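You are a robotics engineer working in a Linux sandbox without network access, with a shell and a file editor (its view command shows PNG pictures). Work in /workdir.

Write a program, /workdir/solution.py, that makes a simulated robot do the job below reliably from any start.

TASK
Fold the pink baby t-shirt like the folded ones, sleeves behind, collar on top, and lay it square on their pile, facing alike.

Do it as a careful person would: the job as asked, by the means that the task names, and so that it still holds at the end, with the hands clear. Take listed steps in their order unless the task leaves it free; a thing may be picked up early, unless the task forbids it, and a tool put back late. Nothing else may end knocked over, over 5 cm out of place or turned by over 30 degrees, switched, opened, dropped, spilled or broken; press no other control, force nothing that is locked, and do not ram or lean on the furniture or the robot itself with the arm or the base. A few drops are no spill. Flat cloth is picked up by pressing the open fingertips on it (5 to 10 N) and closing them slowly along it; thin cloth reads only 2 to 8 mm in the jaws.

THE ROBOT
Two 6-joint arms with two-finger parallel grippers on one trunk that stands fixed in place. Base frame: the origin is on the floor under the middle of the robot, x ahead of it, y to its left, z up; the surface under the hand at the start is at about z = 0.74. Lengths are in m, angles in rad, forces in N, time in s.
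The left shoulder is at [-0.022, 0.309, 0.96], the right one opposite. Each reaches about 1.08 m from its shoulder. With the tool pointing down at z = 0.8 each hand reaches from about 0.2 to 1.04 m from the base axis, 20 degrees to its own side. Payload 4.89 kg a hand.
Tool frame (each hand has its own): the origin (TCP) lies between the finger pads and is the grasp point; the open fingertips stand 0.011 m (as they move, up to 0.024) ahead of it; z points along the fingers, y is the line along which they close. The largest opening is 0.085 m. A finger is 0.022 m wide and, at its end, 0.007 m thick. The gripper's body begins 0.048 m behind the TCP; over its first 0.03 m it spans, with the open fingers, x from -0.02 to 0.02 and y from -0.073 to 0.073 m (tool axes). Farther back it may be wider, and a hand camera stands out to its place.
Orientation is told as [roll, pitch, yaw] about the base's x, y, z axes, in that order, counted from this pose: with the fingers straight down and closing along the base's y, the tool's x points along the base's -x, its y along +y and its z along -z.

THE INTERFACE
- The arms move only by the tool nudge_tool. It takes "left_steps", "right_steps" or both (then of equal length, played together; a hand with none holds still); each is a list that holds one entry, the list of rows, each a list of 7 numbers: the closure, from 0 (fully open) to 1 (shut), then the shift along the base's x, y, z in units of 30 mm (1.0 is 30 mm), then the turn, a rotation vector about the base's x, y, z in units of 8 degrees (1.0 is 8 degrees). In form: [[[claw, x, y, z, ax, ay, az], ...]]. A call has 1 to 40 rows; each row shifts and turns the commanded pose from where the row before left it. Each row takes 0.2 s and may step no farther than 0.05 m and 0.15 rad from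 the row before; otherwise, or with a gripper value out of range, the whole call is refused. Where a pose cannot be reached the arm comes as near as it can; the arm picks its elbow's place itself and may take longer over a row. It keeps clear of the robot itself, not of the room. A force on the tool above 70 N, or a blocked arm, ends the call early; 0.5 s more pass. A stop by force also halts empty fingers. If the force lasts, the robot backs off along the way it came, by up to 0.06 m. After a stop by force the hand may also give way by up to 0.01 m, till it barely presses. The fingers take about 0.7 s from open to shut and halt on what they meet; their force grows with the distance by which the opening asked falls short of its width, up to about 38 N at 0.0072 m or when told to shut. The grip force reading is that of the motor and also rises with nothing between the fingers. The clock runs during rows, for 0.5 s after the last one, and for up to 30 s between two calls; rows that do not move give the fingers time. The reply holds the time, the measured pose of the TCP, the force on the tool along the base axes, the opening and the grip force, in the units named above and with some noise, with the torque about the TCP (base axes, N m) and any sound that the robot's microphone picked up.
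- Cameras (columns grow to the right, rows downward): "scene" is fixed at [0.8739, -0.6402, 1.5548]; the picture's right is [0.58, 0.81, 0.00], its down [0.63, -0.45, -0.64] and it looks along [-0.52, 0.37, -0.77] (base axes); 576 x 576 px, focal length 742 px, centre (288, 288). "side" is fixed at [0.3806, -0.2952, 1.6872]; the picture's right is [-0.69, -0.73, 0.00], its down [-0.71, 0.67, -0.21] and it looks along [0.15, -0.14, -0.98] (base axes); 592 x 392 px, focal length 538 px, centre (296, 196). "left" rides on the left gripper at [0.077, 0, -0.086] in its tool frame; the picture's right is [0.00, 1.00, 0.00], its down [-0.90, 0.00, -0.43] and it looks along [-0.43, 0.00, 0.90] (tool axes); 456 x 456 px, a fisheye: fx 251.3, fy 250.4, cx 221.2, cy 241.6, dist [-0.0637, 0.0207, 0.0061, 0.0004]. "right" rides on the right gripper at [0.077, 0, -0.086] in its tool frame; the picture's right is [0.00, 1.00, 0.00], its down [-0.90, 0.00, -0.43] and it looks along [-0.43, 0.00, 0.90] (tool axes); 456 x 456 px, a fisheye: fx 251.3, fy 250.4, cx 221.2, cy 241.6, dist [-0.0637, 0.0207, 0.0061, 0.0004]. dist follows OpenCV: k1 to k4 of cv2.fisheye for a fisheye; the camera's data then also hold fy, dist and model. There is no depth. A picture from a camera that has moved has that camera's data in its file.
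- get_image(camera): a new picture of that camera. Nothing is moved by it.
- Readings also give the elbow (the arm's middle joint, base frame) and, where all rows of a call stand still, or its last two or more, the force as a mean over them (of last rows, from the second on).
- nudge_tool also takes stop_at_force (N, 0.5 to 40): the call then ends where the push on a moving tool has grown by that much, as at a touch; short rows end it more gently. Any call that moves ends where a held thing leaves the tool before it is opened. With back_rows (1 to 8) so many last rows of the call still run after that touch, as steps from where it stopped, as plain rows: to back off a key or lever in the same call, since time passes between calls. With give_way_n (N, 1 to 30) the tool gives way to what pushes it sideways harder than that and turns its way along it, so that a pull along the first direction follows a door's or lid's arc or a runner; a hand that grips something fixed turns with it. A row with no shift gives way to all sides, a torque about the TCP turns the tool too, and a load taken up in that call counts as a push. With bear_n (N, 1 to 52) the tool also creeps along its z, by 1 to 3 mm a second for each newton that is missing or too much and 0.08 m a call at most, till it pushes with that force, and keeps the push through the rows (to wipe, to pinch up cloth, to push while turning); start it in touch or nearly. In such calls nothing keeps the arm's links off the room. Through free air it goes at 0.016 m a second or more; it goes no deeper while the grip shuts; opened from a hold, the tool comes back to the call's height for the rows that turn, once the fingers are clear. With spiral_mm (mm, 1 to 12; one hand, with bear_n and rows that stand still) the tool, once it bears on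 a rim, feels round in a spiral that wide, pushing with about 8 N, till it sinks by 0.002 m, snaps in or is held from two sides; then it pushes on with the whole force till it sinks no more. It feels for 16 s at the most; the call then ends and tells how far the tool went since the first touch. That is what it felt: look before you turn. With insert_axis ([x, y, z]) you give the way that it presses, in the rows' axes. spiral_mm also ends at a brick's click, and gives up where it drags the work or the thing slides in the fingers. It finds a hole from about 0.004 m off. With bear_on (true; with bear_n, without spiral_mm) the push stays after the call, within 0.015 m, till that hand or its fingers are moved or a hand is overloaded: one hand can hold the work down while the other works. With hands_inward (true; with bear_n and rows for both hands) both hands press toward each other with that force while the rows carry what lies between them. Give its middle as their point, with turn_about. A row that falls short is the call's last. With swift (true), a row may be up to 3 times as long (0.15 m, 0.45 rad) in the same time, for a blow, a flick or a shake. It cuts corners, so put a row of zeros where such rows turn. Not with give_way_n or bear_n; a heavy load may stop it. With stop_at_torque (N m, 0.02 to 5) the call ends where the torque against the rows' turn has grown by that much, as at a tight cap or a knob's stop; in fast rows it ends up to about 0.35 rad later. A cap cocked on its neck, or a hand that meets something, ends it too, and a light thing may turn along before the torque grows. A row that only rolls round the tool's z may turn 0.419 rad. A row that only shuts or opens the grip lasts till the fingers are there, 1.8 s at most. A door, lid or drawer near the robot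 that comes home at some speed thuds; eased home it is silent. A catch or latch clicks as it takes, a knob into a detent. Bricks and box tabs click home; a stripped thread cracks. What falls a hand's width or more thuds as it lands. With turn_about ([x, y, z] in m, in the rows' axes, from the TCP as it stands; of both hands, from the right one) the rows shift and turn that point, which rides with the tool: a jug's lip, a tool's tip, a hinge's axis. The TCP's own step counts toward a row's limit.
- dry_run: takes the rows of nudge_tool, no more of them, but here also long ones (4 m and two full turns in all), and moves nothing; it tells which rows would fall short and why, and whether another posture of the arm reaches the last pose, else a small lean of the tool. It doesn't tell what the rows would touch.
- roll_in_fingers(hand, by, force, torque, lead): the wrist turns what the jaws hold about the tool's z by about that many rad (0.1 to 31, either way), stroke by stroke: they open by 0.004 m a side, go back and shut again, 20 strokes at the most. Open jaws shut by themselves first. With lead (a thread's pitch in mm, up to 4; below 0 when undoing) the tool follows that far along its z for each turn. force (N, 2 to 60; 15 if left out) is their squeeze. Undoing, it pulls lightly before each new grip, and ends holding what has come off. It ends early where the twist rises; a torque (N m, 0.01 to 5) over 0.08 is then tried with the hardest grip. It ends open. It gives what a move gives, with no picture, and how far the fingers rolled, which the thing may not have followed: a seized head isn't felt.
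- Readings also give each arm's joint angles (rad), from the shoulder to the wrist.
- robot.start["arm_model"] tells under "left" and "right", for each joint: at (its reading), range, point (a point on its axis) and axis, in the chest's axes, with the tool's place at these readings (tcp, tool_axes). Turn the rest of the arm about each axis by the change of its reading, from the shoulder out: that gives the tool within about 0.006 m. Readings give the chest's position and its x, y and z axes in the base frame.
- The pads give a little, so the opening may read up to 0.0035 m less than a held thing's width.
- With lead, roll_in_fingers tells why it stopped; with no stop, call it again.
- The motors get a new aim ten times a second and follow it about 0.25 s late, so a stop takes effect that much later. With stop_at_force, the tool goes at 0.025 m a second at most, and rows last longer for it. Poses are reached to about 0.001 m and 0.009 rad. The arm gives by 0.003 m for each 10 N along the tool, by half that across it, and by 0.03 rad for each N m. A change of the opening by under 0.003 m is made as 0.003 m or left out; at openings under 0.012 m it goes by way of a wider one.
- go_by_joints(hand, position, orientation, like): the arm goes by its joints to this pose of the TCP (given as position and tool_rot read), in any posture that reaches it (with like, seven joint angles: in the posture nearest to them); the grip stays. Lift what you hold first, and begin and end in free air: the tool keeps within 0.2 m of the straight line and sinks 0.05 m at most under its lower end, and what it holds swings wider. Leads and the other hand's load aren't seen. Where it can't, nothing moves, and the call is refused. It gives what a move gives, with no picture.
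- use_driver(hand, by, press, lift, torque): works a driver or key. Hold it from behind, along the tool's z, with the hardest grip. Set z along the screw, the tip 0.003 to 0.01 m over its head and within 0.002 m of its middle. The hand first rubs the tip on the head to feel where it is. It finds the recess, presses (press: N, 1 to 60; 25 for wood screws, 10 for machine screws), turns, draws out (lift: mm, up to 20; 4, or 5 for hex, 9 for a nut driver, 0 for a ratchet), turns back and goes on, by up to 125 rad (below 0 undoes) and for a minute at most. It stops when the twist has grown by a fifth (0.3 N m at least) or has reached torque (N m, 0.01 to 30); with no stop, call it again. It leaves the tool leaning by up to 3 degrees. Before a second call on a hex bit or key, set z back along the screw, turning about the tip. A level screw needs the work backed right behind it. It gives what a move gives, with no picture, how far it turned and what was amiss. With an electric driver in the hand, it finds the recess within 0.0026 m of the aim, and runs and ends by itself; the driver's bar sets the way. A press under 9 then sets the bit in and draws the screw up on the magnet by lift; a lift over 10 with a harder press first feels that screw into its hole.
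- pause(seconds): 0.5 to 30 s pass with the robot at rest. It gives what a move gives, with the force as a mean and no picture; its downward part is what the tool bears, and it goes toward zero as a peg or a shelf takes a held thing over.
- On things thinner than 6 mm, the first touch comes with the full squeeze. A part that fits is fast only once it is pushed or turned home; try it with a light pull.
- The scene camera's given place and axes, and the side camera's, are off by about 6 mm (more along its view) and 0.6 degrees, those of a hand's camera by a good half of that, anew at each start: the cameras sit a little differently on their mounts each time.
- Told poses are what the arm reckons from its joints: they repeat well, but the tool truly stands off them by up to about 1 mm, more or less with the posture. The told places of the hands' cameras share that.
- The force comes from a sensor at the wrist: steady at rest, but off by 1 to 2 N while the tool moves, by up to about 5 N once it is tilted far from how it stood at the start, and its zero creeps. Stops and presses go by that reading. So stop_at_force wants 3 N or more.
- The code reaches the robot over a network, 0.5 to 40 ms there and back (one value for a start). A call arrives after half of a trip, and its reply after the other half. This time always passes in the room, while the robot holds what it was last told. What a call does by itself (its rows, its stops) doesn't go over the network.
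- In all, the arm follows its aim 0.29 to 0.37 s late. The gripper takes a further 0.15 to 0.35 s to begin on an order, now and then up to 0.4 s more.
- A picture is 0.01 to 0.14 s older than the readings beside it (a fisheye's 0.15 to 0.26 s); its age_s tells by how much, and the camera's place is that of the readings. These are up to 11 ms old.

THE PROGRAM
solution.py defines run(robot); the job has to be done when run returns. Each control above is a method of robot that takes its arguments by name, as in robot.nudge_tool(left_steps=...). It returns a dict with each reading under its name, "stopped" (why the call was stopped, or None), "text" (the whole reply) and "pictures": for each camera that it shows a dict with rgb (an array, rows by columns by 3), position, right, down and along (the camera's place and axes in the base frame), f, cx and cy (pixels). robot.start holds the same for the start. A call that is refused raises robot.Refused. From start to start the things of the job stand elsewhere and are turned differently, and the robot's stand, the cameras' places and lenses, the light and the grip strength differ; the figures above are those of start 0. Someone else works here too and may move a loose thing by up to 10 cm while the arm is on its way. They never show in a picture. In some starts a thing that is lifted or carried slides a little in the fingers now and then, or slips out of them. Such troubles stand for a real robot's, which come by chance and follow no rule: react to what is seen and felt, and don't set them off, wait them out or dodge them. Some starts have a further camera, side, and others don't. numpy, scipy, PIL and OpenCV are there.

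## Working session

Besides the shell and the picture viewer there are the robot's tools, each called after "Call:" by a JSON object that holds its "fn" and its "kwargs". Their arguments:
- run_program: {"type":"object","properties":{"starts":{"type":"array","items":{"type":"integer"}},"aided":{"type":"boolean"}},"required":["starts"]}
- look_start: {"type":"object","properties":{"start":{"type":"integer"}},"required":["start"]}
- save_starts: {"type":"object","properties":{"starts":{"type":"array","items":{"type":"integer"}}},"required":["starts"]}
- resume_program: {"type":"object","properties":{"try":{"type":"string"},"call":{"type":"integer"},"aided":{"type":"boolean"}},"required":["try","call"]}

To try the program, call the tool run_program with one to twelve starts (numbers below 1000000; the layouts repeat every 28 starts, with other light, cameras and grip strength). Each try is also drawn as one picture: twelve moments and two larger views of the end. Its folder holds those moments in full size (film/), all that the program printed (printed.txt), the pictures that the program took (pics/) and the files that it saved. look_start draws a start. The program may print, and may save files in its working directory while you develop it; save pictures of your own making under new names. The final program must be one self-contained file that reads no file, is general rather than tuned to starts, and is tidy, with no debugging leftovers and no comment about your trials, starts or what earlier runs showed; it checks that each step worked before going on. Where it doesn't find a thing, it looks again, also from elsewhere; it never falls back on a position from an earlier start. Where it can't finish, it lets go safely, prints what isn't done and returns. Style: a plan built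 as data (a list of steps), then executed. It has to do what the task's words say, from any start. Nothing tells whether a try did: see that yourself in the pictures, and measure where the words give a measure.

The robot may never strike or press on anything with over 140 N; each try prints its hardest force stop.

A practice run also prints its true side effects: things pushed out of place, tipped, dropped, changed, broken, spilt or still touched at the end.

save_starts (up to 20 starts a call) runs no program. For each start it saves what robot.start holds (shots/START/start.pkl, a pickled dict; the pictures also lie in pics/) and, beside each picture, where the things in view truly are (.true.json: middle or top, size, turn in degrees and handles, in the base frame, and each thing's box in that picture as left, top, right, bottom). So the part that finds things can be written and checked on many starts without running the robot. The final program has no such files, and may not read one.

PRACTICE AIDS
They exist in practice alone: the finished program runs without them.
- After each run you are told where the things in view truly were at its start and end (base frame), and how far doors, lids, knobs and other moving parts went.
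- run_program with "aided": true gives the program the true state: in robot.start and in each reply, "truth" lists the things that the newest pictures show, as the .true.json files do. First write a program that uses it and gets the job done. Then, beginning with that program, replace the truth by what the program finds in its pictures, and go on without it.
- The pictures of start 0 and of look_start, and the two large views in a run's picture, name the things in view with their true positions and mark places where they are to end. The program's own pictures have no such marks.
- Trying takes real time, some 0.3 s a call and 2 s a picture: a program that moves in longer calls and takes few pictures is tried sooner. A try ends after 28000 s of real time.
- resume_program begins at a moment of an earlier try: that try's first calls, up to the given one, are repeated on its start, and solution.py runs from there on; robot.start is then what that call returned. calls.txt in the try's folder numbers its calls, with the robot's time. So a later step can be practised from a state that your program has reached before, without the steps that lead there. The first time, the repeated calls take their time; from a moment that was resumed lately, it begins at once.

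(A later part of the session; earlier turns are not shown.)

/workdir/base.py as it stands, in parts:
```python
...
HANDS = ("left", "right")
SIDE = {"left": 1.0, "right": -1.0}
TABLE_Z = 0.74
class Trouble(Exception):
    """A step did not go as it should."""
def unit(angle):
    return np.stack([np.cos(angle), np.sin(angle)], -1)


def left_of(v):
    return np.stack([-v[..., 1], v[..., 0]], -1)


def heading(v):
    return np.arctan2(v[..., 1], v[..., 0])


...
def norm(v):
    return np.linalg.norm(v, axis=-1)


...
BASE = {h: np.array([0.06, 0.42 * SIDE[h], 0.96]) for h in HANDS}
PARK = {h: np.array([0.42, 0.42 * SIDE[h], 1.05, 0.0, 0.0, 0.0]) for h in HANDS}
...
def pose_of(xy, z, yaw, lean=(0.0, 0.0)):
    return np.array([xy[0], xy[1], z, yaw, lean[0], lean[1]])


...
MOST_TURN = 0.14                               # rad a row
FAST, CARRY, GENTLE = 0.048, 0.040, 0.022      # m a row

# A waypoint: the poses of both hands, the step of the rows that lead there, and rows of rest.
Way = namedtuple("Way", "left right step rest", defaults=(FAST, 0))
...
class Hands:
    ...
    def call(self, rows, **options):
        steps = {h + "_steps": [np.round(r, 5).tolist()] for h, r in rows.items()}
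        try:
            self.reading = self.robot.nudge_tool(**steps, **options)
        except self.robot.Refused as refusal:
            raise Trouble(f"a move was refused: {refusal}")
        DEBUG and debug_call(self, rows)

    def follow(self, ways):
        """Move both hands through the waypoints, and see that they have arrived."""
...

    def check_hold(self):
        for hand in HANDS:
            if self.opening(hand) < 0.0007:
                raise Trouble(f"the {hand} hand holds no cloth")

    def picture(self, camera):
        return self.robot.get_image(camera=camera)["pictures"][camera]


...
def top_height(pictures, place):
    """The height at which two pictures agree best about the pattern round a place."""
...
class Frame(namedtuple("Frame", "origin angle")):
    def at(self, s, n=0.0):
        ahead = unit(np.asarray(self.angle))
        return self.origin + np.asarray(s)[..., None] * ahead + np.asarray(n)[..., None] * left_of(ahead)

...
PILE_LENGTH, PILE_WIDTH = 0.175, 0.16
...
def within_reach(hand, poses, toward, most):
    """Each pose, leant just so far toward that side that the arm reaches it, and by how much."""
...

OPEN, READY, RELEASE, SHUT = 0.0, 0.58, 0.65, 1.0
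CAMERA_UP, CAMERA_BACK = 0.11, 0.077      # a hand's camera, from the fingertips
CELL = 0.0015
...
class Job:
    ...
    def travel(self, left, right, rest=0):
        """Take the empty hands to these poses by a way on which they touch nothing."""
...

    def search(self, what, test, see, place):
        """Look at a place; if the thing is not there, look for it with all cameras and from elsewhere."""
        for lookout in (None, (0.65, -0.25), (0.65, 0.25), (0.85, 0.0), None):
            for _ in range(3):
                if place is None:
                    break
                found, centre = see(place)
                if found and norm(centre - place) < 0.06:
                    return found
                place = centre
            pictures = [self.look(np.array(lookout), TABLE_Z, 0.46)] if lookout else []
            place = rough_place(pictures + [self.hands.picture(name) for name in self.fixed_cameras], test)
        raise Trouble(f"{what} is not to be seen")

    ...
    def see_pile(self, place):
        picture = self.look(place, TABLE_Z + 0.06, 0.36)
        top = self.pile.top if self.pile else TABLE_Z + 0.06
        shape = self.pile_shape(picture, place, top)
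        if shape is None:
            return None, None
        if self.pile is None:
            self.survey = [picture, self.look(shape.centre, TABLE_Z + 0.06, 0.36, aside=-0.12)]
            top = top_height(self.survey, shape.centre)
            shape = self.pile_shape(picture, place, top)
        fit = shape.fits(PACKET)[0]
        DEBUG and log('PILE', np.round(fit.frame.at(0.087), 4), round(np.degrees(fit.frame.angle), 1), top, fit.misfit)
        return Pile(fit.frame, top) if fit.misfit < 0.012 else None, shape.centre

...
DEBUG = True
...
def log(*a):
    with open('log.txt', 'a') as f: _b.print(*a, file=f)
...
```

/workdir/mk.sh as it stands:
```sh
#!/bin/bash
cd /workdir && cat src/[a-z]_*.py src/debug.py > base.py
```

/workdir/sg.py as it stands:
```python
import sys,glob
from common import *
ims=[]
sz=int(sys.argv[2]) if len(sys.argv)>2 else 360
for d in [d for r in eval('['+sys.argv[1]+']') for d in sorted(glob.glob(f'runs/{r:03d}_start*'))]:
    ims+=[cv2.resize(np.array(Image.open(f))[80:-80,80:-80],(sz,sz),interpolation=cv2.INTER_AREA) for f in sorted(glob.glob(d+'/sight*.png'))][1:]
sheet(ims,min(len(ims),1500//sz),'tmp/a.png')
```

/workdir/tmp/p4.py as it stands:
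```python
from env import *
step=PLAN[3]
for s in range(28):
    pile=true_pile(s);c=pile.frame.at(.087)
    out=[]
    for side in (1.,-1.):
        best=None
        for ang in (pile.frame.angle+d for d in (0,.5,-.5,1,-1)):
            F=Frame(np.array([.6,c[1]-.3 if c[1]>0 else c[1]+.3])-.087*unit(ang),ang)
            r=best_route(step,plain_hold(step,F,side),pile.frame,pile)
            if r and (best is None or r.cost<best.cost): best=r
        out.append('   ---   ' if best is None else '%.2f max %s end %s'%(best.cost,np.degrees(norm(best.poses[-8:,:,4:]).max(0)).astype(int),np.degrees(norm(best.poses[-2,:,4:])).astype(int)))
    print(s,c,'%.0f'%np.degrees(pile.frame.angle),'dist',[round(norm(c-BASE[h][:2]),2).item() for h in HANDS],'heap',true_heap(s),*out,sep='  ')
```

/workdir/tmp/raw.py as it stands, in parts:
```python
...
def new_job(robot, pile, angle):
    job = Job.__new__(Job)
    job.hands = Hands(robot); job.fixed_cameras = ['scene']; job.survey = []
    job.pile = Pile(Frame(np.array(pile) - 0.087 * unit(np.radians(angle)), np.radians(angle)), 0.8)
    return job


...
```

View /workdir/tmp/a.png

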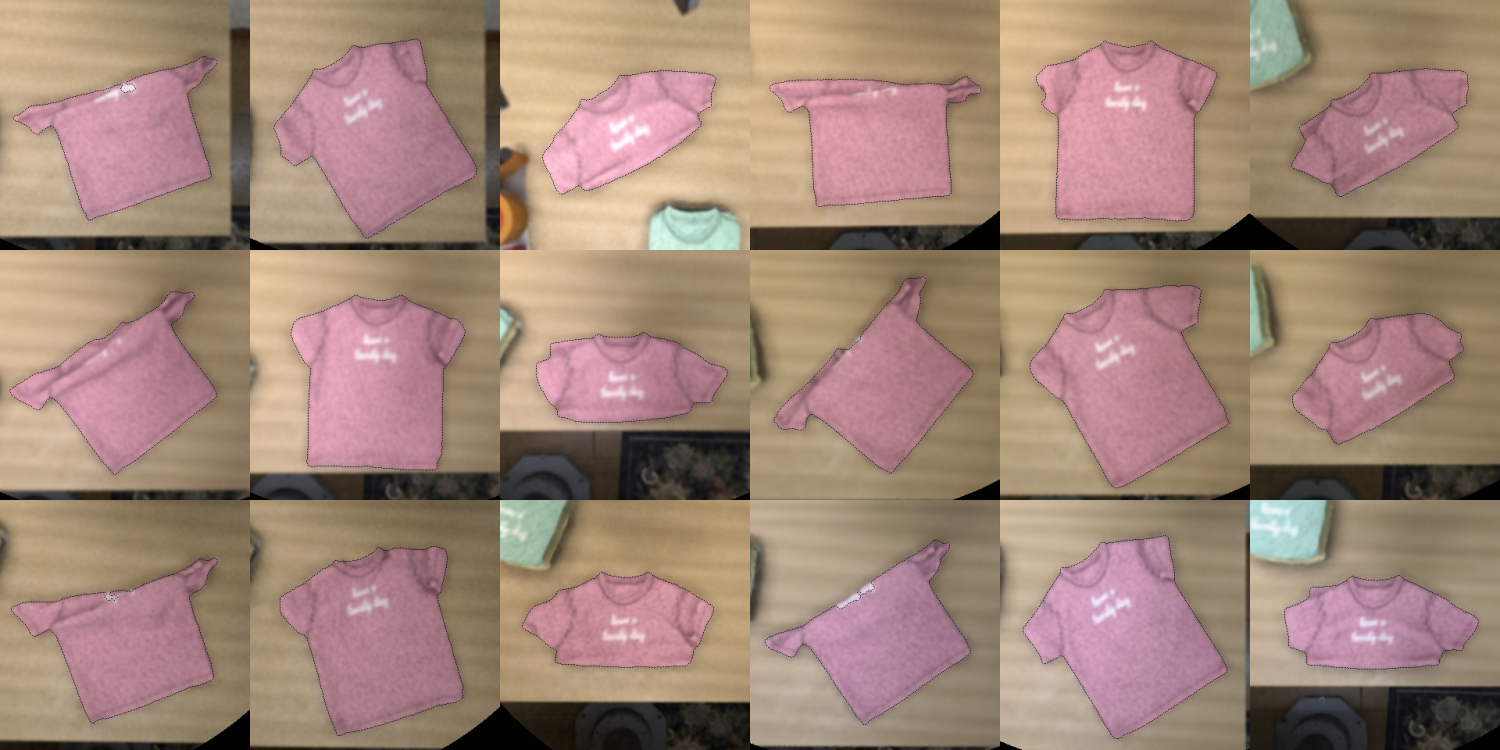

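```bash
cd /workdir && python - <<'E'
import re
p='src/c_move.py';s=open(p).read()
s=s.replace('''    def check_hold(self):''','''    def touch(self, hand):
        """Lower the shut fingers till they bear lightly on what is under them, and give its height."""
        self.call({hand: [[SHUT] + [0.0] * 6] * 16}, bear_n=4)
        if self.reading[hand + "_contact_force"][2] < 2:
            raise Trouble("the fingers touch nothing")
        return self.pose(hand)[2]

    def check_hold(self):''')
s=s.replace('''FAST, CARRY, GENTLE = 0.048, 0.040, 0.022      # m a row
''','''FAST, CARRY, GENTLE = 0.048, 0.040, 0.022      # m a row
OPEN, READY, RELEASE, SHUT = 0.0, 0.58, 0.65, 1.0
''')
open(p,'w').write(s)
p='src/h_job.py';s=open(p).read()
s=s.replace('OPEN, READY, RELEASE, SHUT = 0.0, 0.58, 0.65, 1.0\n','')
s=s.replace('''            top = top_height(self.survey, shape.centre)
''','''            top = self.feel(shape.centre, top_height(self.survey, shape.centre))
''')
s=s.replace('''    def search(self''','''    def feel(self, place, z):
        """The height of a surface that is seen at about z, found by a light touch."""
        hand = min(HANDS, key=lambda h: norm(place - BASE[h][:2]) - 0.1 * SIDE[h])
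        pose = pose_of(place, z + 0.03, heading(place - BASE[hand][:2]))
        pose = within_reach(hand, np.array([pose]), unit(pose[3]), 0.7)[0][0]
        self.hands.claw[hand] = SHUT
        self.travel(*(pose if h == hand else PARK[h] for h in HANDS))
        top = self.hands.touch(hand)
        DEBUG and log('TOP', z, top)
        return top

    def search(self''')
open(p,'w').write(s)
E
./mk.sh; cp base.py solution.py; cd tmp; python p4.py
```

```text
0  [ 0.608 -0.139]  -2  dist  [0.78, 0.62]  heap  [ 0.663 -0.352]  0.53 max [11 18] end [11 18]  0.56 max [18 11] end [18 11]
1  [0.751 0.026]  -33  dist  [0.8, 0.82]  heap  [ 0.79  -0.241]  0.43 max [11 25] end [11 10]  0.36 max [11 17] end [11 11]
2  [0.714 0.207]  -17  dist  [0.69, 0.91]  heap  [ 0.621 -0.143]  1.09 max [18 42] end [18 22]  0.52 max [11 38] end [11  9]
3  [0.769 0.029]  -4  dist  [0.81, 0.84]  heap  [ 0.614 -0.329]  1.19 max [18 29] end [18 12]  0.94 max [18 21] end [18 12]
4  [ 0.741 -0.119]  -4  dist  [0.87, 0.74]  heap  [ 0.628 -0.402]  0.93 max [28 11] end [28 11]  0.88 max [28  0] end [28  0]
5  [ 0.655 -0.02 ]  3  dist  [0.74, 0.72]  heap  [ 0.616 -0.252]  0.41 max [11 11] end [11 11]  0.60 max [12 18] end [11 18]
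6  [0.528 0.073]  9  dist  [0.58, 0.68]  heap  [ 0.664 -0.265]  0.40 max [11 11] end [11 11]  0.49 max [11 18] end [11 18]
7  [0.914 0.274]  -45  dist  [0.87, 1.1]  heap  [ 0.805 -0.015]     ---        ---   
8  [0.749 0.04 ]  23  dist  [0.79, 0.83]  heap  [ 0.687 -0.181]  0.37 max [11 11] end [11 11]  0.56 max [18 18] end [ 9 18]
9  [0.739 0.24 ]  23  dist  [0.7, 0.95]  heap  [ 0.643 -0.044]  0.50 max [11 27] end [11 18]  0.51 max [11 18] end [11 18]
10  [0.724 0.047]  38  dist  [0.76, 0.81]  heap  [ 0.658 -0.231]  0.32 max [11 11] end [11 11]  0.36 max [17 11] end [11 11]
11  [0.854 0.266]  24  dist  [0.81, 1.05]  heap  [ 0.758 -0.114]  0.53 max [12 43] end [11 25]  0.51 max [20 38] end [ 6 17]
12  [ 0.617 -0.096]  -33  dist  [0.76, 0.64]  heap  [ 0.585 -0.295]  0.31 max [11 11] end [11 11]  0.31 max [11 11] end [11 11]
13  [ 0.628 -0.042]  3  dist  [0.73, 0.68]  heap  [ 0.726 -0.335]  0.39 max [11 11] end [11 11]  0.55 max [11 18] end [11 18]
14  [ 0.648 -0.103]  -28  dist  [0.79, 0.67]  heap  [ 0.721 -0.369]  0.36 max [11 11] end [11 11]  0.31 max [11 11] end [11 11]
15  [ 0.588 -0.041]  -13  dist  [0.7, 0.65]  heap  [ 0.698 -0.369]  0.50 max [18 11] end [18 11]  0.35 max [11 11] end [11 11]
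16  [0.773 0.126]  18  dist  [0.77, 0.9]  heap  [ 0.732 -0.203]  0.58 max [18 15] end [18 11]  0.50 max [16 18] end [11 18]
17  [ 0.605 -0.001]  -8  dist  [0.69, 0.69]  heap  [ 0.627 -0.395]  0.56 max [11 18] end [11 18]  0.38 max [11 11] end [11 11]
18  [ 0.804 -0.017]  15  dist  [0.86, 0.85]  heap  [ 0.747 -0.421]  0.68 max [26 18] end [ 9 18]  0.91 max [30 18] end [14 18]
19  [ 0.667 -0.047]  -36  dist  [0.77, 0.71]  heap  [ 0.746 -0.344]  0.35 max [11 11] end [11 11]  0.31 max [11 11] end [11 11]
20  [0.845 0.216]  -21  dist  [0.81, 1.01]  heap  [ 0.804 -0.065]     ---        ---   
21  [ 0.76  -0.039]  5  dist  [0.84, 0.8]  heap  [ 0.763 -0.355]  0.93 max [22 18] end [12 18]  1.13 max [30 18] end [13 18]
22  [0.872 0.314]  -35  dist  [0.82, 1.09]  heap  [ 0.775 -0.029]     ---        ---   
23  [0.815 0.355]  -10  dist  [0.76, 1.08]  heap  [0.759 0.056]     ---        ---   
24  [0.488 0.168]  -16  dist  [0.5, 0.73]  heap  [ 0.583 -0.098]  0.35 max [11 11] end [11 11]  0.31 max [11 11] end [11 11]
25  [0.914 0.274]  -45  dist  [0.87, 1.1]  heap  [ 0.788 -0.324]     ---        ---   
26  [0.733 0.244]  -35  dist  [0.7, 0.95]  heap  [ 0.655 -0.112]  1.13 max [11 50] end [11 31]  0.47 max [11 45] end [11 11]
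27  [ 0.639 -0.072]  27  dist  [0.76, 0.68]  heap  [ 0.61  -0.374]  0.31 max [11 11] end [11 11]  0.36 max [17 11] end [11 11]
```

Call:
{"fn": "run_program", "kwargs": {"starts": [7,20,22,23,25,26]}}

```text
start 7: the program ran to its end; ended at 10 s after 6 calls; force stops 0; side effects: none; picture: runs/035_start7/film.png
truly, at the start (base frame, m): pink baby t-shirt middle [0.805, -0.015, 0.76], its own corners (two of the hem, then the upper outer ends) [[0.73, -0.02, 0.741], [0.758, -0.077, 0.744], [0.797, -0.127, 0.741], [0.782, 0.086, 0.743]], the middle of its top edge [0.826, -0.04, 0.741], 27% lying open
truly, at the end (base frame, m): pink baby t-shirt middle [0.805, -0.015, 0.76], its own corners (two of the hem, then the upper outer ends) [[0.73, -0.02, 0.741], [0.758, -0.077, 0.744], [0.797, -0.127, 0.741], [0.782, 0.086, 0.743]], the middle of its top edge [0.826, -0.04, 0.741], 27% lying open; folded baby t-shirt middle [0.914, 0.274, 0.79], turned -135.0 degrees; folded baby t-shirt middle [0.911, 0.266, 0.77], turned -134.0 degrees; folded baby t-shirt middle [0.917, 0.267, 0.75], turned -136.0 degrees; red tape gun middle [1.169, 0.406, 0.769], turned -35.0 degrees
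Not done: the fingers touch nothing.

start 20: the program ran to its end; ended at 10 s after 6 calls; force stops 0; side effects: none; picture: runs/035_start20/film.png
truly, at the start (base frame, m): pink baby t-shirt middle [0.804, -0.065, 0.76], its own corners (two of the hem, then the upper outer ends) [[0.758, -0.124, 0.741], [0.82, -0.14, 0.744], [0.883, -0.143, 0.741], [0.712, -0.016, 0.743]], the middle of its top edge [0.836, -0.065, 0.741], 28% lying open; folded baby t-shirt middle [0.845, 0.216, 0.79], turned -111.0 degrees; folded baby t-shirt middle [0.843, 0.2, 0.77], turned -110.0 degrees; folded baby t-shirt middle [0.85, 0.205, 0.75], turned -113.0 degrees
truly, at the end (base frame, m): pink baby t-shirt middle [0.804, -0.065, 0.76], its own corners (two of the hem, then the upper outer ends) [[0.758, -0.124, 0.741], [0.82, -0.14, 0.744], [0.883, -0.143, 0.741], [0.712, -0.016, 0.743]], the middle of its top edge [0.836, -0.065, 0.741], 28% lying open; folded baby t-shirt middle [0.845, 0.216, 0.79], turned -111.0 degrees; folded baby t-shirt middle [0.843, 0.2, 0.77], turned -110.0 degrees; folded baby t-shirt middle [0.85, 0.205, 0.75], turned -113.0 degrees; red tape gun middle [0.789, 0.564, 0.769], turned 10.0 degrees
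Not done: the fingers touch nothing.

start 22: the program ran to its end; ended at 10 s after 6 calls; force stops 0; side effects: shirt pile is still touched; picture: runs/035_start22/film.png
truly, at the start (base frame, m): pink baby t-shirt middle [0.775, -0.029, 0.76], its own corners (two of the hem, then the upper outer ends) [[0.73, -0.089, 0.741], [0.792, -0.104, 0.744], [0.855, -0.106, 0.741], [0.682, 0.019, 0.743]], the middle of its top edge [0.807, -0.028, 0.741], 28% lying open; folded baby t-shirt middle [0.872, 0.314, 0.79], turned -125.0 degrees
truly, at the end (base frame, m): pink baby t-shirt middle [0.775, -0.029, 0.76], its own corners (two of the hem, then the upper outer ends) [[0.73, -0.089, 0.741], [0.792, -0.104, 0.744], [0.855, -0.106, 0.741], [0.682, 0.019, 0.743]], the middle of its top edge [0.807, -0.028, 0.741], 28% lying open; folded baby t-shirt middle [0.872, 0.314, 0.789], turned -125.0 degrees; folded baby t-shirt middle [0.868, 0.307, 0.77], turned -124.0 degrees; folded baby t-shirt middle [0.876, 0.31, 0.75], turned -126.0 degrees; red tape gun middle [0.739, 0.614, 0.769], turned 10.0 degrees
Not done: the fingers touch nothing.

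start 23: the program ran to its end; ended at 10 s after 6 calls; force stops 0; side effects: shirt pile is still touched; picture: runs/035_start23/film.png
truly, at the start (base frame, m): pink baby t-shirt middle [0.759, 0.056, 0.76], its own corners (two of the hem, then the upper outer ends) [[0.693, 0.02, 0.741], [0.743, -0.019, 0.744], [0.8, -0.047, 0.741], [0.693, 0.138, 0.743]], the middle of its top edge [0.788, 0.043, 0.741], 28% lying open; folded baby t-shirt middle [0.815, 0.355, 0.79], turned -100.0 degrees; folded baby t-shirt middle [0.815, 0.34, 0.77], turned -99.0 degrees; folded baby t-shirt middle [0.822, 0.344, 0.75], turned -102.0 degrees
truly, at the end (base frame, m): pink baby t-shirt middle [0.759, 0.056, 0.76], its own corners (two of the hem, then the upper outer ends) [[0.693, 0.02, 0.741], [0.743, -0.019, 0.744], [0.8, -0.047, 0.741], [0.693, 0.138, 0.743]], the middle of its top edge [0.788, 0.043, 0.741], 28% lying open; folded baby t-shirt middle [0.815, 0.355, 0.789], turned -100.0 degrees; folded baby t-shirt middle [0.815, 0.34, 0.77], turned -99.0 degrees; folded baby t-shirt middle [0.822, 0.344, 0.75], turned -102.0 degrees; red tape gun middle [0.739, 0.614, 0.769], turned 10.0 degrees
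Not done: the fingers touch nothing.

start 25: the program ran to its end; ended at 10 s after 6 calls; force stops 0; side effects: none; picture: runs/035_start25/film.png
truly, at the start (base frame, m): pink baby t-shirt middle [0.788, -0.324, 0.76], its own corners (two of the hem, then the upper outer ends) [[0.733, -0.376, 0.741], [0.791, -0.402, 0.744], [0.853, -0.415, 0.741], [0.705, -0.261, 0.743]], the middle of its top edge [0.82, -0.33, 0.741], 28% lying open
truly, at the end (base frame, m): pink baby t-shirt middle [0.788, -0.324, 0.76], its own corners (two of the hem, then the upper outer ends) [[0.733, -0.376, 0.741], [0.791, -0.402, 0.744], [0.853, -0.415, 0.741], [0.705, -0.261, 0.743]], the middle of its top edge [0.82, -0.33, 0.741], 28% lying open; folded baby t-shirt middle [0.838, 0.004, 0.79], turned -95.0 degrees; folded baby t-shirt middle [0.839, -0.007, 0.77], turned -94.0 degrees; folded baby t-shirt middle [0.844, -0.003, 0.75], turned -96.0 degrees; red tape gun middle [0.739, 0.314, 0.769], turned 10.0 degrees
Not done: the fingers touch nothing.

start 26: the program ran to its end; ended at 10 s after 6 calls; force stops 0; side effects: none; picture: runs/035_start26/film.png
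truly, at the start (base frame, m): pink baby t-shirt middle [0.655, -0.112, 0.76], its own corners (two of the hem, then the upper outer ends) [[0.592, -0.154, 0.741], [0.645, -0.189, 0.744], [0.704, -0.213, 0.741], [0.584, -0.036, 0.743]], the middle of its top edge [0.685, -0.123, 0.741], 28% lying open; folded baby t-shirt middle [0.733, 0.244, 0.79], turned -125.0 degrees; folded baby t-shirt middle [0.728, 0.237, 0.77], turned -124.0 degrees; folded baby t-shirt middle [0.736, 0.24, 0.75], turned -126.0 degrees; red tape gun middle [0.639, 0.514, 0.769], turned 10.0 degrees
truly, at the end (base frame, m): pink baby t-shirt middle [0.655, -0.112, 0.76], its own corners (two of the hem, then the upper outer ends) [[0.592, -0.154, 0.741], [0.645, -0.189, 0.744], [0.704, -0.213, 0.741], [0.584, -0.036, 0.743]], the middle of its top edge [0.685, -0.123, 0.741], 28% lying open; folded baby t-shirt middle [0.733, 0.244, 0.79], turned -125.0 degrees; folded baby t-shirt middle [0.728, 0.237, 0.77], turned -124.0 degrees; folded baby t-shirt middle [0.736, 0.24, 0.75], turned -126.0 degrees; red tape gun middle [0.639, 0.514, 0.769], turned 10.0 degrees
Not done: the fingers touch nothing.
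```

```bash
cd /workdir && for s in 7 20 22 23 25 26; do tail -2 runs/035_start$s/log.txt | cut -c1-300; echo; done; cat runs/035_start7/calls.txt | cut -c1-300
```

```text
   call 6 rows t=6.3 wall=11 | l [0.917, 0.276, 0.824, -0.166, -0.005, 0.003] F=[-0.3, -0.4, 0.1] o=0.0 | r [0.42, -0.419, 1.05, 0.0, -0.007, -0.001] F=[0.2, 0.1, 0.3] o=0.0853 
   call 16 rows t=10.1 wall=14 | l [0.916, 0.276, 0.8, -0.166, -0.003, 0.004] F=[-0.1, -0.2, 0.7] o=0.0 | r [0.42, -0.419, 1.05, -0.0, -0.007, 0.0] F=[0.5, 0.3, 0.4] o=0.0853 

   call 6 rows t=6.0 wall=10 | l [0.839, 0.212, 0.828, -0.262, 0.001, -0.004] F=[-0.6, 0.8, 0.3] o=0.0 | r [0.42, -0.42, 1.05, 0.0, 0.0, 0.0] F=[-0.4, -0.1, -0.2] o=0.0851 
   call 16 rows t=9.8 wall=14 | l [0.839, 0.212, 0.805, -0.262, 0.001, -0.002] F=[-0.7, -0.2, 0.6] o=0.0 | r [0.42, -0.42, 1.05, 0.0, -0.002, 0.0] F=[-0.4, -0.2, -0.3] o=0.0851 

   call 6 rows t=6.5 wall=10 | l [0.867, 0.318, 0.822, -0.126, -0.002, 0.0] F=[0.3, 0.0, 0.1] o=0.0 | r [0.42, -0.42, 1.05, -0.0, 0.0, 0.0] F=[0.2, 0.4, 0.4] o=0.0852 
   call 16 rows t=10.4 wall=16 | l [0.867, 0.318, 0.798, -0.126, -0.002, 0.0] F=[-0.7, -0.3, 0.7] o=0.0 | r [0.42, -0.42, 1.05, 0.0, 0.0, 0.0] F=[0.0, 0.4, 0.1] o=0.0852 

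   call 6 rows t=6.4 wall=10 | l [0.822, 0.351, 0.82, -0.089, 0.007, -0.003] F=[0.6, -0.1, -1.1] o=0.0 | r [0.42, -0.42, 1.051, -0.0, 0.0, 0.0] F=[0.0, 0.2, 0.0] o=0.085 
   call 16 rows t=10.2 wall=16 | l [0.822, 0.351, 0.797, -0.089, 0.007, -0.001] F=[0.5, -0.2, 1.7] o=0.0 | r [0.42, -0.42, 1.051, 0.0, 0.0, 0.0] F=[-0.2, 0.4, 0.0] o=0.085 

   call 6 rows t=6.5 wall=10 | l [0.83, 0.005, 0.822, -0.494, 0.001, 0.002] F=[-0.4, 0.6, -0.3] o=0.0 | r [0.42, -0.42, 1.05, 0.0, -0.005, -0.004] F=[0.1, -0.4, -0.1] o=0.0851 
   call 16 rows t=10.4 wall=14 | l [0.83, 0.005, 0.805, -0.494, 0.003, 0.002] F=[-1.2, 1.0, -0.1] o=0.0 | r [0.42, -0.42, 1.05, 0.0, -0.005, -0.002] F=[0.1, -0.3, -0.2] o=0.0851 

   call 6 rows t=5.9 wall=10 | l [0.73, 0.245, 0.826, -0.257, -0.002, -0.001] F=[-0.3, -0.1, 0.2] o=0.0 | r [0.42, -0.419, 1.05, 0.0, 0.0, 0.002] F=[0.0, 0.0, 0.2] o=0.0851 
   call 16 rows t=9.7 wall=14 | l [0.73, 0.245, 0.802, -0.257, -0.002, 0.001] F=[-0.2, -0.4, -0.1] o=0.0 | r [0.419, -0.419, 1.05, 0.0, -0.001, 0.0] F=[0.0, -0.2, -0.1] o=0.0851 

1 2.7 s nudge_tool
2 2.7 s get_image
3 4.3 s nudge_tool
4 4.3 s get_image
5 6.3 s nudge_tool
6 10.1 s nudge_tool
```

```bash
cd /workdir && sed -i 's/\[\[SHUT\] + \[0.0\] \* 6\] \* 16}, bear_n=4)/[[SHUT] + [0.0] * 6] * 40}, bear_n=5)/' src/c_move.py && ./mk.sh && cp base.py solution.py && cat tmp/env.py common.py
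```

```text
import sys,glob,time,pickle,os
sys.path.insert(0,'/workdir');sys.path.insert(0,'/workdir/tmp')
from common import *
import base
from base import *
base.log=print
np.set_printoptions(linewidth=200,suppress=True,precision=3)
def why(step,hold,target,pile,extra=0,orders=((0,1),(1,0))):
    places, heights, outward = track(step, hold, target, TABLE_Z if step.needs else pile.top)
    keep=base.is_clear;base.is_clear=lambda *a:True
    for a,b in orders:
        line = places[:, a] - places[:, b]
        if (line[:, 1] < -0.6 * norm(line)).any(): continue
        R={h:list(hand_routes(h,places[:,k],heights,outward[:,k],step.splays[0]+extra,pile)) for h,k in (('left',a),('right',b))}
        for h in HANDS:
            for r in R[h]:
                st=posture(h,r.poses);c,rad=arm_balls(h,r.poses);g=np.full(c.shape[:-1],TABLE_Z);g[off_pile(pile,c[...,:2])<rad+.01]=pile.top
                print(h,'spare',(st.spare*1000).astype(int),'roll %.1f %.1f'%(st.roll.min(),st.roll.max()),'gnd',((c[...,2]-rad-g).min(-1)*1000).astype(int),'lean',np.degrees(norm(r.poses[:,4:])).astype(int))
        for l in R['left']:
            for r in R['right']: print('gap',(arm_gap(l.poses,r.poses)*1000).astype(int))
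    base.is_clear=keep
def true_pile(s):
    T=[t for t in truth(s%28) if 'folded' in t['name']]
    t=max(T,key=lambda t:t['centre'][2]) if T else dict(centre=[.914,.274,.79],yaw=-135)
    a=np.radians(t['yaw']+90);return Pile(Frame(np.array(t['centre'][:2])-.087*unit(a),a),0.8)
def true_heap(s):
    return np.array([t for t in truth(s%28) if 'pink' in t['name']][0]['centre'][:2])
import pickle,json,numpy as np,cv2
from PIL import Image
def load(s): return pickle.load(open(f'/workdir/shots/{s}/start.pkl','rb'))
def truth(s):
    d=load(s);th={}
    for c in d['pictures']:
        for t in json.load(open(f'/workdir/shots/{s}/pics/000_{c}.true.json'))['things']:
            th[(t['name'],tuple(t['centre']))]=t
    return list(th.values())
def proj(p,P):
    P=np.asarray(P,float)-np.array(p['position'])
    x=P@np.array(p['right']);y=P@np.array(p['down']);z=P@np.array(p['along'])
    if p.get('model')=='fisheye':
        r=np.hypot(x,y)+1e-12;th=np.arctan2(r,z);k=p['dist']
        td=th*(1+k[0]*th**2+k[1]*th**4+k[2]*th**6+k[3]*th**8)
        return np.stack([p['cx']+p['f']*td*x/r,p['cy']+p['fy']*td*y/r],-1),th<1.2
    return np.stack([p['cx']+p['f']*x/z,p['cy']+p.get('fy',p['f'])*y/z],-1),z>0
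def ortho(p,x0,x1,y0,y1,z,res):
    xs=np.arange(x1,x0,-res);ys=np.arange(y1,y0,-res)
    X,Y=np.meshgrid(xs,ys,indexing='ij')
    uv,ok=proj(p,np.stack([X,Y,np.full_like(X,z)],-1))
    uv[~ok]=-10
    return cv2.remap(np.ascontiguousarray(p['rgb']),uv[...,0].astype('f4'),uv[...,1].astype('f4'),cv2.INTER_CUBIC)
def sheet(ims,cols,path,labels=None):
    h=max(i.shape[0] for i in ims);w=max(i.shape[1] for i in ims)
    rows=(len(ims)+cols-1)//cols
    S=np.zeros((rows*h,cols*w,3),'u1')
    for k,i in enumerate(ims):
        i=np.ascontiguousarray(i).copy()
        if i.ndim==2:i=np.dstack([i]*3)
        if labels: cv2.putText(i,str(labels[k]),(4,16),0,0.5,(255,255,0),1)
        S[k//cols*h:k//cols*h+i.shape[0],k%cols*w:k%cols*w+i.shape[1]]=i
    Image.fromarray(S).save(path)
def loadpic(path):
    p=json.load(open(path[:-4]+'.json'));p['rgb']=np.array(Image.open(path).convert('RGB'));return p
def grid(o,x1,y1,res,step=0.05):
    o=o.copy()
    for x in np.arange(np.floor(x1/step)*step,x1-o.shape[0]*res,-step):
        v=int((x1-x)/res);cv2.line(o,(0,v),(6,v),(255,0,0));cv2.putText(o,f'{x:.2f}',(8,v+4),0,.35,(255,0,0),1)
    for y in np.arange(np.floor(y1/step)*step,y1-o.shape[1]*res,-step):
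        u=int((y1-y)/res);cv2.line(o,(u,o.shape[0]-6),(u,o.shape[0]),(255,0,0));cv2.putText(o,f'{y:.2f}',(u-14,o.shape[0]-9),0,.35,(255,0,0),1)
    return o
def og(p,c,half,z=0.744,res=0.001):
    if isinstance(p,str): p=loadpic(p)
    return grid(ortho(p,c[0]-half,c[0]+half,c[1]-half,c[1]+half,z,res),c[0]+half,c[1]+half,res)
```

Call:
{"fn": "run_program", "kwargs": {"starts": [7,20,22,23,25,26]}}

```text
start 7: the program ran to its end; ended at 99 s after 46 calls; force stops 0; side effects: none; picture: runs/036_start7/film.png
truly, at the start (base frame, m): pink baby t-shirt middle [0.805, -0.015, 0.76], its own corners (two of the hem, then the upper outer ends) [[0.73, -0.02, 0.741], [0.758, -0.077, 0.744], [0.797, -0.127, 0.741], [0.782, 0.086, 0.743]], the middle of its top edge [0.826, -0.04, 0.741], 27% lying open
truly, at the end (base frame, m): pink baby t-shirt middle [0.645, -0.125, 0.748], its own corners (two of the hem, then the upper outer ends) [[0.64, 0.019, 0.742], [0.741, -0.19, 0.743], [0.743, -0.215, 0.762], [0.582, 0.018, 0.745]], the middle of its top edge [0.722, -0.082, 0.746], 50% lying open
Not done: the arms have no way to fold the sleeves behind, onto the pile.

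start 20: the program ran to its end; ended at 103 s after 46 calls; force stops 0; side effects: none; picture: runs/036_start20/film.png
truly, at the start (base frame, m): pink baby t-shirt middle [0.804, -0.065, 0.76], its own corners (two of the hem, then the upper outer ends) [[0.758, -0.124, 0.741], [0.82, -0.14, 0.744], [0.883, -0.143, 0.741], [0.712, -0.016, 0.743]], the middle of its top edge [0.836, -0.065, 0.741], 28% lying open; folded baby t-shirt middle [0.845, 0.216, 0.79], turned -111.0 degrees; folded baby t-shirt middle [0.843, 0.2, 0.77], turned -110.0 degrees; folded baby t-shirt middle [0.85, 0.205, 0.75], turned -113.0 degrees
truly, at the end (base frame, m): pink baby t-shirt middle [0.749, -0.09, 0.748], its own corners (two of the hem, then the upper outer ends) [[0.748, 0.062, 0.742], [0.86, -0.155, 0.742], [0.856, -0.2, 0.756], [0.679, 0.071, 0.748]], the middle of its top edge [0.82, -0.052, 0.747], 51% lying open; folded baby t-shirt middle [0.845, 0.216, 0.79], turned -111.0 degrees; folded baby t-shirt middle [0.843, 0.2, 0.77], turned -110.0 degrees
Not done: the arms have no way to fold the sleeves behind, onto the pile.

start 22: the program ran to its end; ended at 106 s after 46 calls; force stops 0; side effects: none; picture: runs/036_start22/film.png
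truly, at the start (base frame, m): pink baby t-shirt middle [0.775, -0.029, 0.76], its own corners (two of the hem, then the upper outer ends) [[0.73, -0.089, 0.741], [0.792, -0.104, 0.744], [0.855, -0.106, 0.741], [0.682, 0.019, 0.743]], the middle of its top edge [0.807, -0.028, 0.741], 28% lying open; folded baby t-shirt middle [0.872, 0.314, 0.79], turned -125.0 degrees
truly, at the end (base frame, m): pink baby t-shirt middle [0.636, -0.022, 0.748], its own corners (two of the hem, then the upper outer ends) [[0.713, 0.106, 0.748], [0.699, -0.14, 0.742], [0.669, -0.155, 0.762], [0.674, 0.126, 0.741]], the middle of its top edge [0.724, -0.031, 0.747], 48% lying open
Not done: the arms have no way to fold the sleeves behind, onto the pile.

start 23: the program ran to its end; ended at 76 s after 32 calls; force stops 0; side effects: none; picture: runs/036_start23/film.png
truly, at the start (base frame, m): pink baby t-shirt middle [0.759, 0.056, 0.76], its own corners (two of the hem, then the upper outer ends) [[0.693, 0.02, 0.741], [0.743, -0.019, 0.744], [0.8, -0.047, 0.741], [0.693, 0.138, 0.743]], the middle of its top edge [0.788, 0.043, 0.741], 28% lying open; folded baby t-shirt middle [0.815, 0.355, 0.79], turned -100.0 degrees; folded baby t-shirt middle [0.815, 0.34, 0.77], turned -99.0 degrees; folded baby t-shirt middle [0.822, 0.344, 0.75], turned -102.0 degrees
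truly, at the end (base frame, m): pink baby t-shirt middle [0.739, 0.032, 0.746], its own corners (two of the hem, then the upper outer ends) [[0.565, 0.151, 0.745], [0.571, -0.094, 0.748], [0.849, -0.084, 0.759], [0.806, 0.182, 0.741]], the middle of its top edge [0.881, 0.033, 0.742], 89% lying open
Not done: the shirt does not lie so that I can fold the lower half behind.

start 25: the program ran to its end; ended at 154 s after 60 calls; force stops 0; side effects: none; picture: runs/036_start25/film.png
truly, at the start (base frame, m): pink baby t-shirt middle [0.788, -0.324, 0.76], its own corners (two of the hem, then the upper outer ends) [[0.733, -0.376, 0.741], [0.791, -0.402, 0.744], [0.853, -0.415, 0.741], [0.705, -0.261, 0.743]], the middle of its top edge [0.82, -0.33, 0.741], 28% lying open
truly, at the end (base frame, m): pink baby t-shirt middle [0.827, 0.011, 0.811], its own corners (two of the hem, then the upper outer ends) [[0.906, 0.023, 0.802], [0.901, -0.013, 0.802], [0.853, 0.047, 0.81], [0.833, -0.022, 0.801]], the middle of its top edge [0.914, 0.003, 0.81], 28% lying open; white shipping carton right bottom flap middle [0.638, 0.52, 0.744], turned to -0.0 degrees (shut 90.0, open 0.0); white shipping carton back bottom flap middle [0.634, 0.55, 0.75], turned to 0.0 degrees (shut 90.0, open 0.0)
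truly, parts that move: white shipping carton right bottom flap turns from 90 (shut) to 0 (open) degrees: -0 at the start, -0 to -0 on the way, -0 at the end; white shipping carton back bottom flap turns from 90 (shut) to 0 (open) degrees: 0 at the start, 0 to 0 on the way, 0 at the end

start 26: the program ran to its end; ended at 141 s after 60 calls; force stops 0; side effects: none; picture: runs/036_start26/film.png
truly, at the start (base frame, m): pink baby t-shirt middle [0.655, -0.112, 0.76], its own corners (two of the hem, then the upper outer ends) [[0.592, -0.154, 0.741], [0.645, -0.189, 0.744], [0.704, -0.213, 0.741], [0.584, -0.036, 0.743]], the middle of its top edge [0.685, -0.123, 0.741], 28% lying open; folded baby t-shirt middle [0.733, 0.244, 0.79], turned -125.0 degrees; folded baby t-shirt middle [0.728, 0.237, 0.77], turned -124.0 degrees; folded baby t-shirt middle [0.736, 0.24, 0.75], turned -126.0 degrees; red tape gun middle [0.639, 0.514, 0.769], turned 10.0 degrees
truly, at the end (base frame, m): pink baby t-shirt middle [0.723, 0.257, 0.812], its own corners (two of the hem, then the upper outer ends) [[0.789, 0.224, 0.802], [0.776, 0.179, 0.802], [0.746, 0.27, 0.811], [0.709, 0.231, 0.801]], the middle of its top edge [0.788, 0.207, 0.807], 30% lying open; red tape gun middle [0.639, 0.514, 0.769], turned 10.0 degrees
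```

```bash
cd /workdir && sed -i "s/t=max(T,key=lambda t:t\['centre'\]\[2\]) if T else dict(centre=\[.914,.274,.79\],yaw=-135)/t=max(T,key=lambda t:t['centre'][2]) if T else (dict(centre=[.914,.274,.79],yaw=-135) if s%28==7 else dict(centre=[.838,.004,.79],yaw=-95))/" ends.py tmp/env.py && python ends.py 36 && cp tmp/a.png tmp/b.png; for s in 7 20 22 23 25 26; do echo == $s; grep -E "TOP|SIGHT [34]|fold the" runs/036_start$s/log.txt | cut -c1-200; done;  python sg.py 36 250; python -c "
from PIL import Image
a=Image.open('tmp/a.png');b=Image.open('tmp/b.png').crop((1040,0,1560,260))
c=Image.new('RGB',(a.width,a.height+260));c.paste(a,(0,0));c.paste(b,(0,a.height));c.save('tmp/a.png')"
```

```text
25 s -98 77 n -72 84 n@-.07 (-69, 82) @0 (-69, 83) @.04 (-70, 83)
26 s -97 82 n -78 89 n@-.07 (-74, 88) @0 (-78, 86) @.04 (-77, 85)
== 7
TOP 0.79 0.794500347998759
SIGHT 3 centre [ 0.669 -0.069] area 0.0923 white 0.00128 hem 6.4 (0.524 -0.159 29) flat 4.3 (0.525 -0.158 29)
ROUTE fold the lower half behind: cost 100.05 own 0.05 target [ 0.579 -0.174] 30 lean pinch [0. 0.] max [0. 0.] end [0. 0.] gap 0.064
SIGHT 4 centre [ 0.648 -0.126] area 0.0494 white 0.00132 hem 21.9 (0.579 -0.175 31) half 7.6 (0.583 -0.175 30)
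== 20
TOP 0.798 0.794700107999919
SIGHT 3 centre [ 0.79  -0.113] area 0.0901 white 0.00148 hem 3.0 (0.648 -0.197 31) flat 6.2 (0.646 -0.198 30)
ROUTE fold the lower half behind: cost 100.05 own 0.05 target [ 0.679 -0.134] 30 lean pinch [0. 0.] max [0. 5.] end [0. 0.] gap 0.062
SIGHT 4 centre [ 0.749 -0.089] area 0.0486 white 0.00148 hem 24.7 (0.682 -0.138 32) half 3.6 (0.678 -0.130 31)
== 22
TOP 0.792 0.7943000959998721
SIGHT 3 centre [ 0.708 -0.012] area 0.0869 white 0.00126 hem 6.8 (0.541 -0.012 -0) flat 6.3 (0.540 -0.013 -0)
ROUTE fold the lower half behind: cost 100.05 own 0.05 target [ 0.559 -0.021] 0 lean pinch [0. 0.] max [0. 0.] end [0. 0.] gap 0.064
SIGHT 4 centre [ 0.645 -0.019] area 0.0458 white 0.00130 hem 21.1 (0.565 -0.022 -0) half 5.6 (0.564 -0.023 -1)
== 23
TOP 0.79 0.794700239999344
SIGHT 3 centre [0.73  0.025] area 0.0841 white 0.00180 hem 7.4 (0.570 0.020 2) flat 12.5 (0.565 0.021 1)
== 25
TOP 0.792 0.794700059999959
SIGHT 3 centre [ 0.754 -0.326] area 0.0902 white 0.00161 hem 7.0 (0.640 -0.449 46) flat 5.9 (0.639 -0.450 46)
ROUTE fold the lower half behind: cost 1.92 own 0.18 target [ 0.617 -0.263] -30 lean pinch [5. 0.] max [38.  0.] end [0. 0.] gap 0.053
SIGHT 4 centre [ 0.682 -0.308] area 0.0512 white 0.00161 hem 22.2 (0.777 -0.281 171) half 5.2 (0.615 -0.262 -30)
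ROUTE fold the sleeves behind, onto the pile: cost 1.59 own 1.59 target [0.746 0.012] -4 lean pinch [29. 19.] max [29. 29.] end [29.  9.] gap 0.029
== 26
TOP 0.796 0.794800239999344
SIGHT 3 centre [ 0.606 -0.094] area 0.0902 white 0.00101 hem 5.1 (0.438 -0.093 1) flat 6.1 (0.437 -0.093 -0)
ROUTE fold the lower half behind: cost 0.57 own 0.05 target [ 0.495 -0.002] -15 lean pinch [0. 0.] max [0. 0.] end [0. 0.] gap 0.064
SIGHT 4 centre [ 0.574 -0.029] area 0.0472 white 0.00111 hem 29.2 (0.651 -0.063 165) half 5.6 (0.495 -0.018 -15)
ROUTE fold the sleeves behind, onto the pile: cost 0.49 own 0.49 target [0.661 0.294] -35 lean pinch [11. 11.] max [11. 46.] end [11. 11.] gap 0.033
```

View /workdir/tmp/a.png

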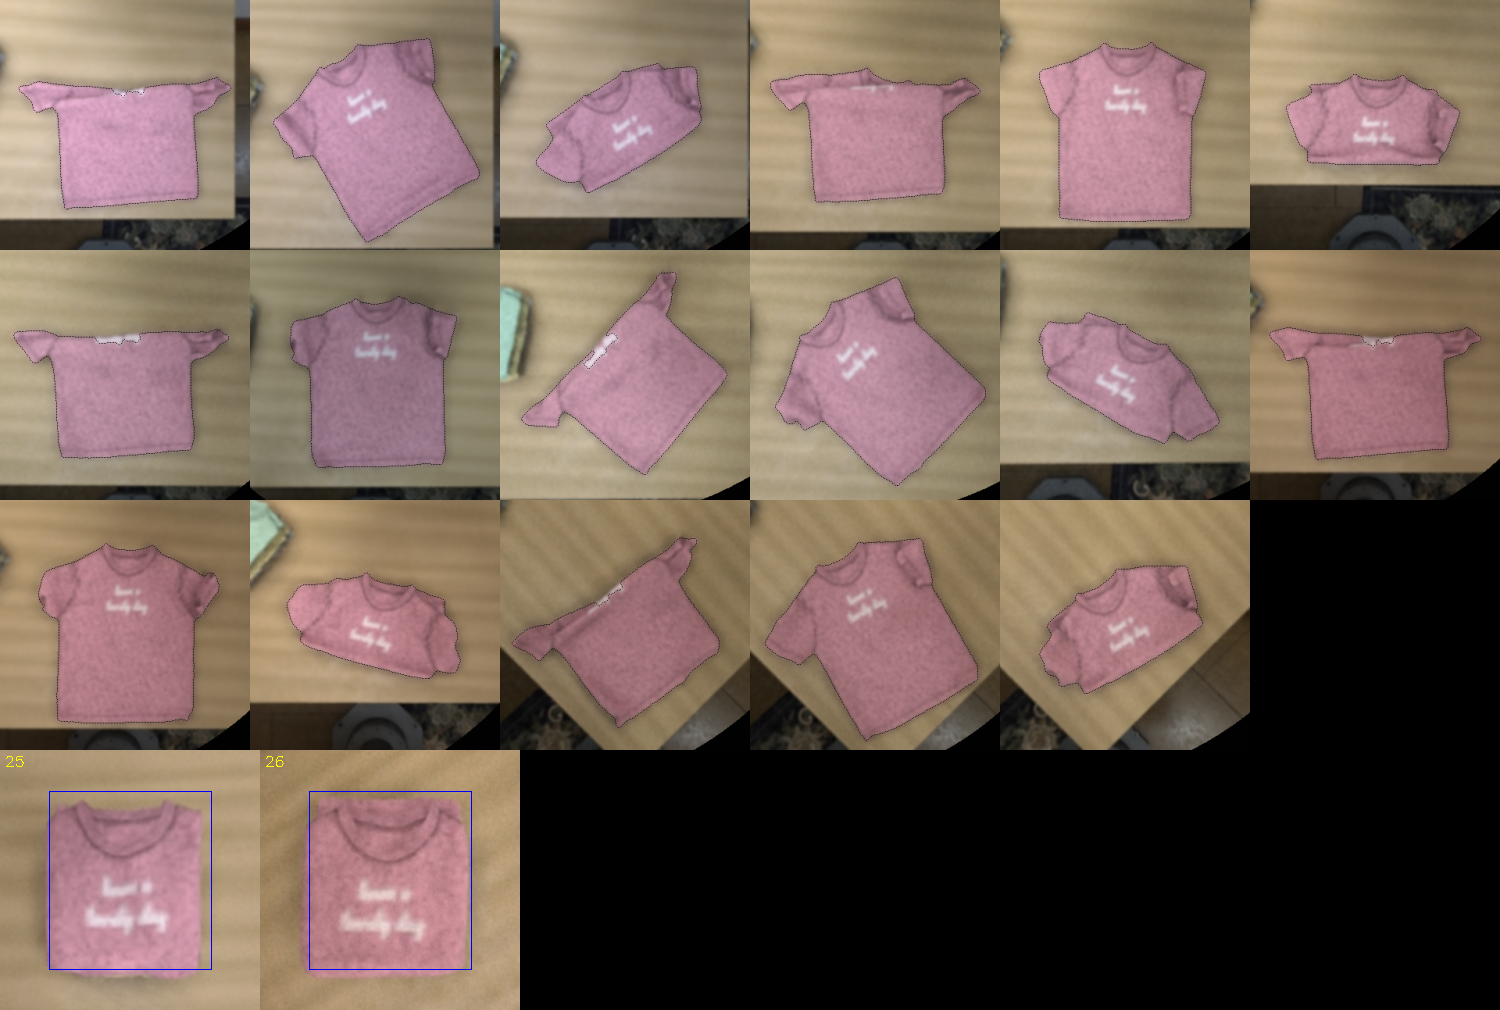

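```bash
cd /workdir && cat > tmp/exp12.py <<'E'


def shove(job, frame, way, distance, lean):
    d = unit(frame.angle + way)
    half = abs(np.cos(way)) * PILE_LENGTH / 2 + abs(np.sin(way)) * PILE_WIDTH / 2
    c = frame.at(PILE_LENGTH / 2)
    path = [(-0.035, 0.12), (-0.035, -0.004), (distance, -0.004), (distance - 0.03, -0.004), (distance - 0.035, 0.12)]
    poses = np.array([pose_of(c + (u - half - 0.011) * d, TABLE_Z + z, heading(d), lean * d) for u, z in path])
    poses, leans = within_reach('left', poses, unit(heading(poses[:, :2] - BASE['left'][:2])), 0.5)
    log('LEANS', leans)
    poses[:, 2] += 0.045 * np.abs(poses[:, 4:] @ left_of(d))
    job.hands.claw = dict.fromkeys(HANDS, OPEN)
    job.travel(poses[0], PARK['right'])
    job.hands.follow([Way(poses[1], PARK['right'], GENTLE)])
    job.hands.follow([Way(poses[2], PARK['right'], 0.01)])
    job.hands.picture('left')
    job.hands.follow([Way(p, PARK['right'], GENTLE) for p in poses[3:]])
    job.pile = job.search("the pile", plainly_green, job.see_pile, c + distance * d)


def run(robot):
    job = new_job(robot, (0.914, 0.274), -45)
    job.hands.follow([Way(job.hands.pose('left') + [0, 0, .1, 0, 0, 0], PARK['right'])])
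    job.pile = job.search("the pile", plainly_green, job.see_pile, job.pile.frame.at(.087))
    shove(job, job.pile.frame, -np.pi / 2, 0.09, 0.0)
    shove(job, job.pile.frame, np.pi / 2, 0.09, 0.3)
E
cat base.py tmp/raw.py tmp/exp12.py > solution.py
```

```text
(no output)
```

Call:
{"fn": "resume_program", "kwargs": {"try": "036_start7", "call": 6}}

```text
start 7: the program ran to its end; ended at 46 s after 17 calls; force stops 0; side effects: none; picture: runs/037_start7/film.png
truly, at the start (base frame, m): pink baby t-shirt middle [0.805, -0.015, 0.76], its own corners (two of the hem, then the upper outer ends) [[0.73, -0.02, 0.741], [0.758, -0.077, 0.744], [0.797, -0.127, 0.741], [0.782, 0.086, 0.743]], the middle of its top edge [0.826, -0.04, 0.741], 27% lying open
truly, at the end (base frame, m): pink baby t-shirt middle [0.805, -0.015, 0.76], its own corners (two of the hem, then the upper outer ends) [[0.73, -0.02, 0.741], [0.758, -0.077, 0.744], [0.797, -0.127, 0.741], [0.782, 0.086, 0.743]], the middle of its top edge [0.826, -0.04, 0.741], 27% lying open; folded baby t-shirt middle [0.907, 0.275, 0.79], turned -139.0 degrees; folded baby t-shirt middle [0.909, 0.271, 0.77], turned -137.0 degrees; folded baby t-shirt middle [0.913, 0.268, 0.75], turned -137.0 degrees
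truly, parts that move: white shipping carton right bottom flap turns from 90 (shut) to 0 (open) degrees: -0 at the start, -0 to -0 on the way, -0 at the end; white shipping carton back bottom flap turns from 90 (shut) to 0 (open) degrees: 0 at the start, 0 to 0 on the way, 0 at the end; white shipping carton back wall turns from 90 (shut) to 0 (open) degrees: 178 at the start, 178 to 178 on the way, 178 at the end; white shipping carton back top flap turns from 90 (shut) to 0 (open) degrees: 0 at the start, 0 to 0 on the way, 0 at the end
```

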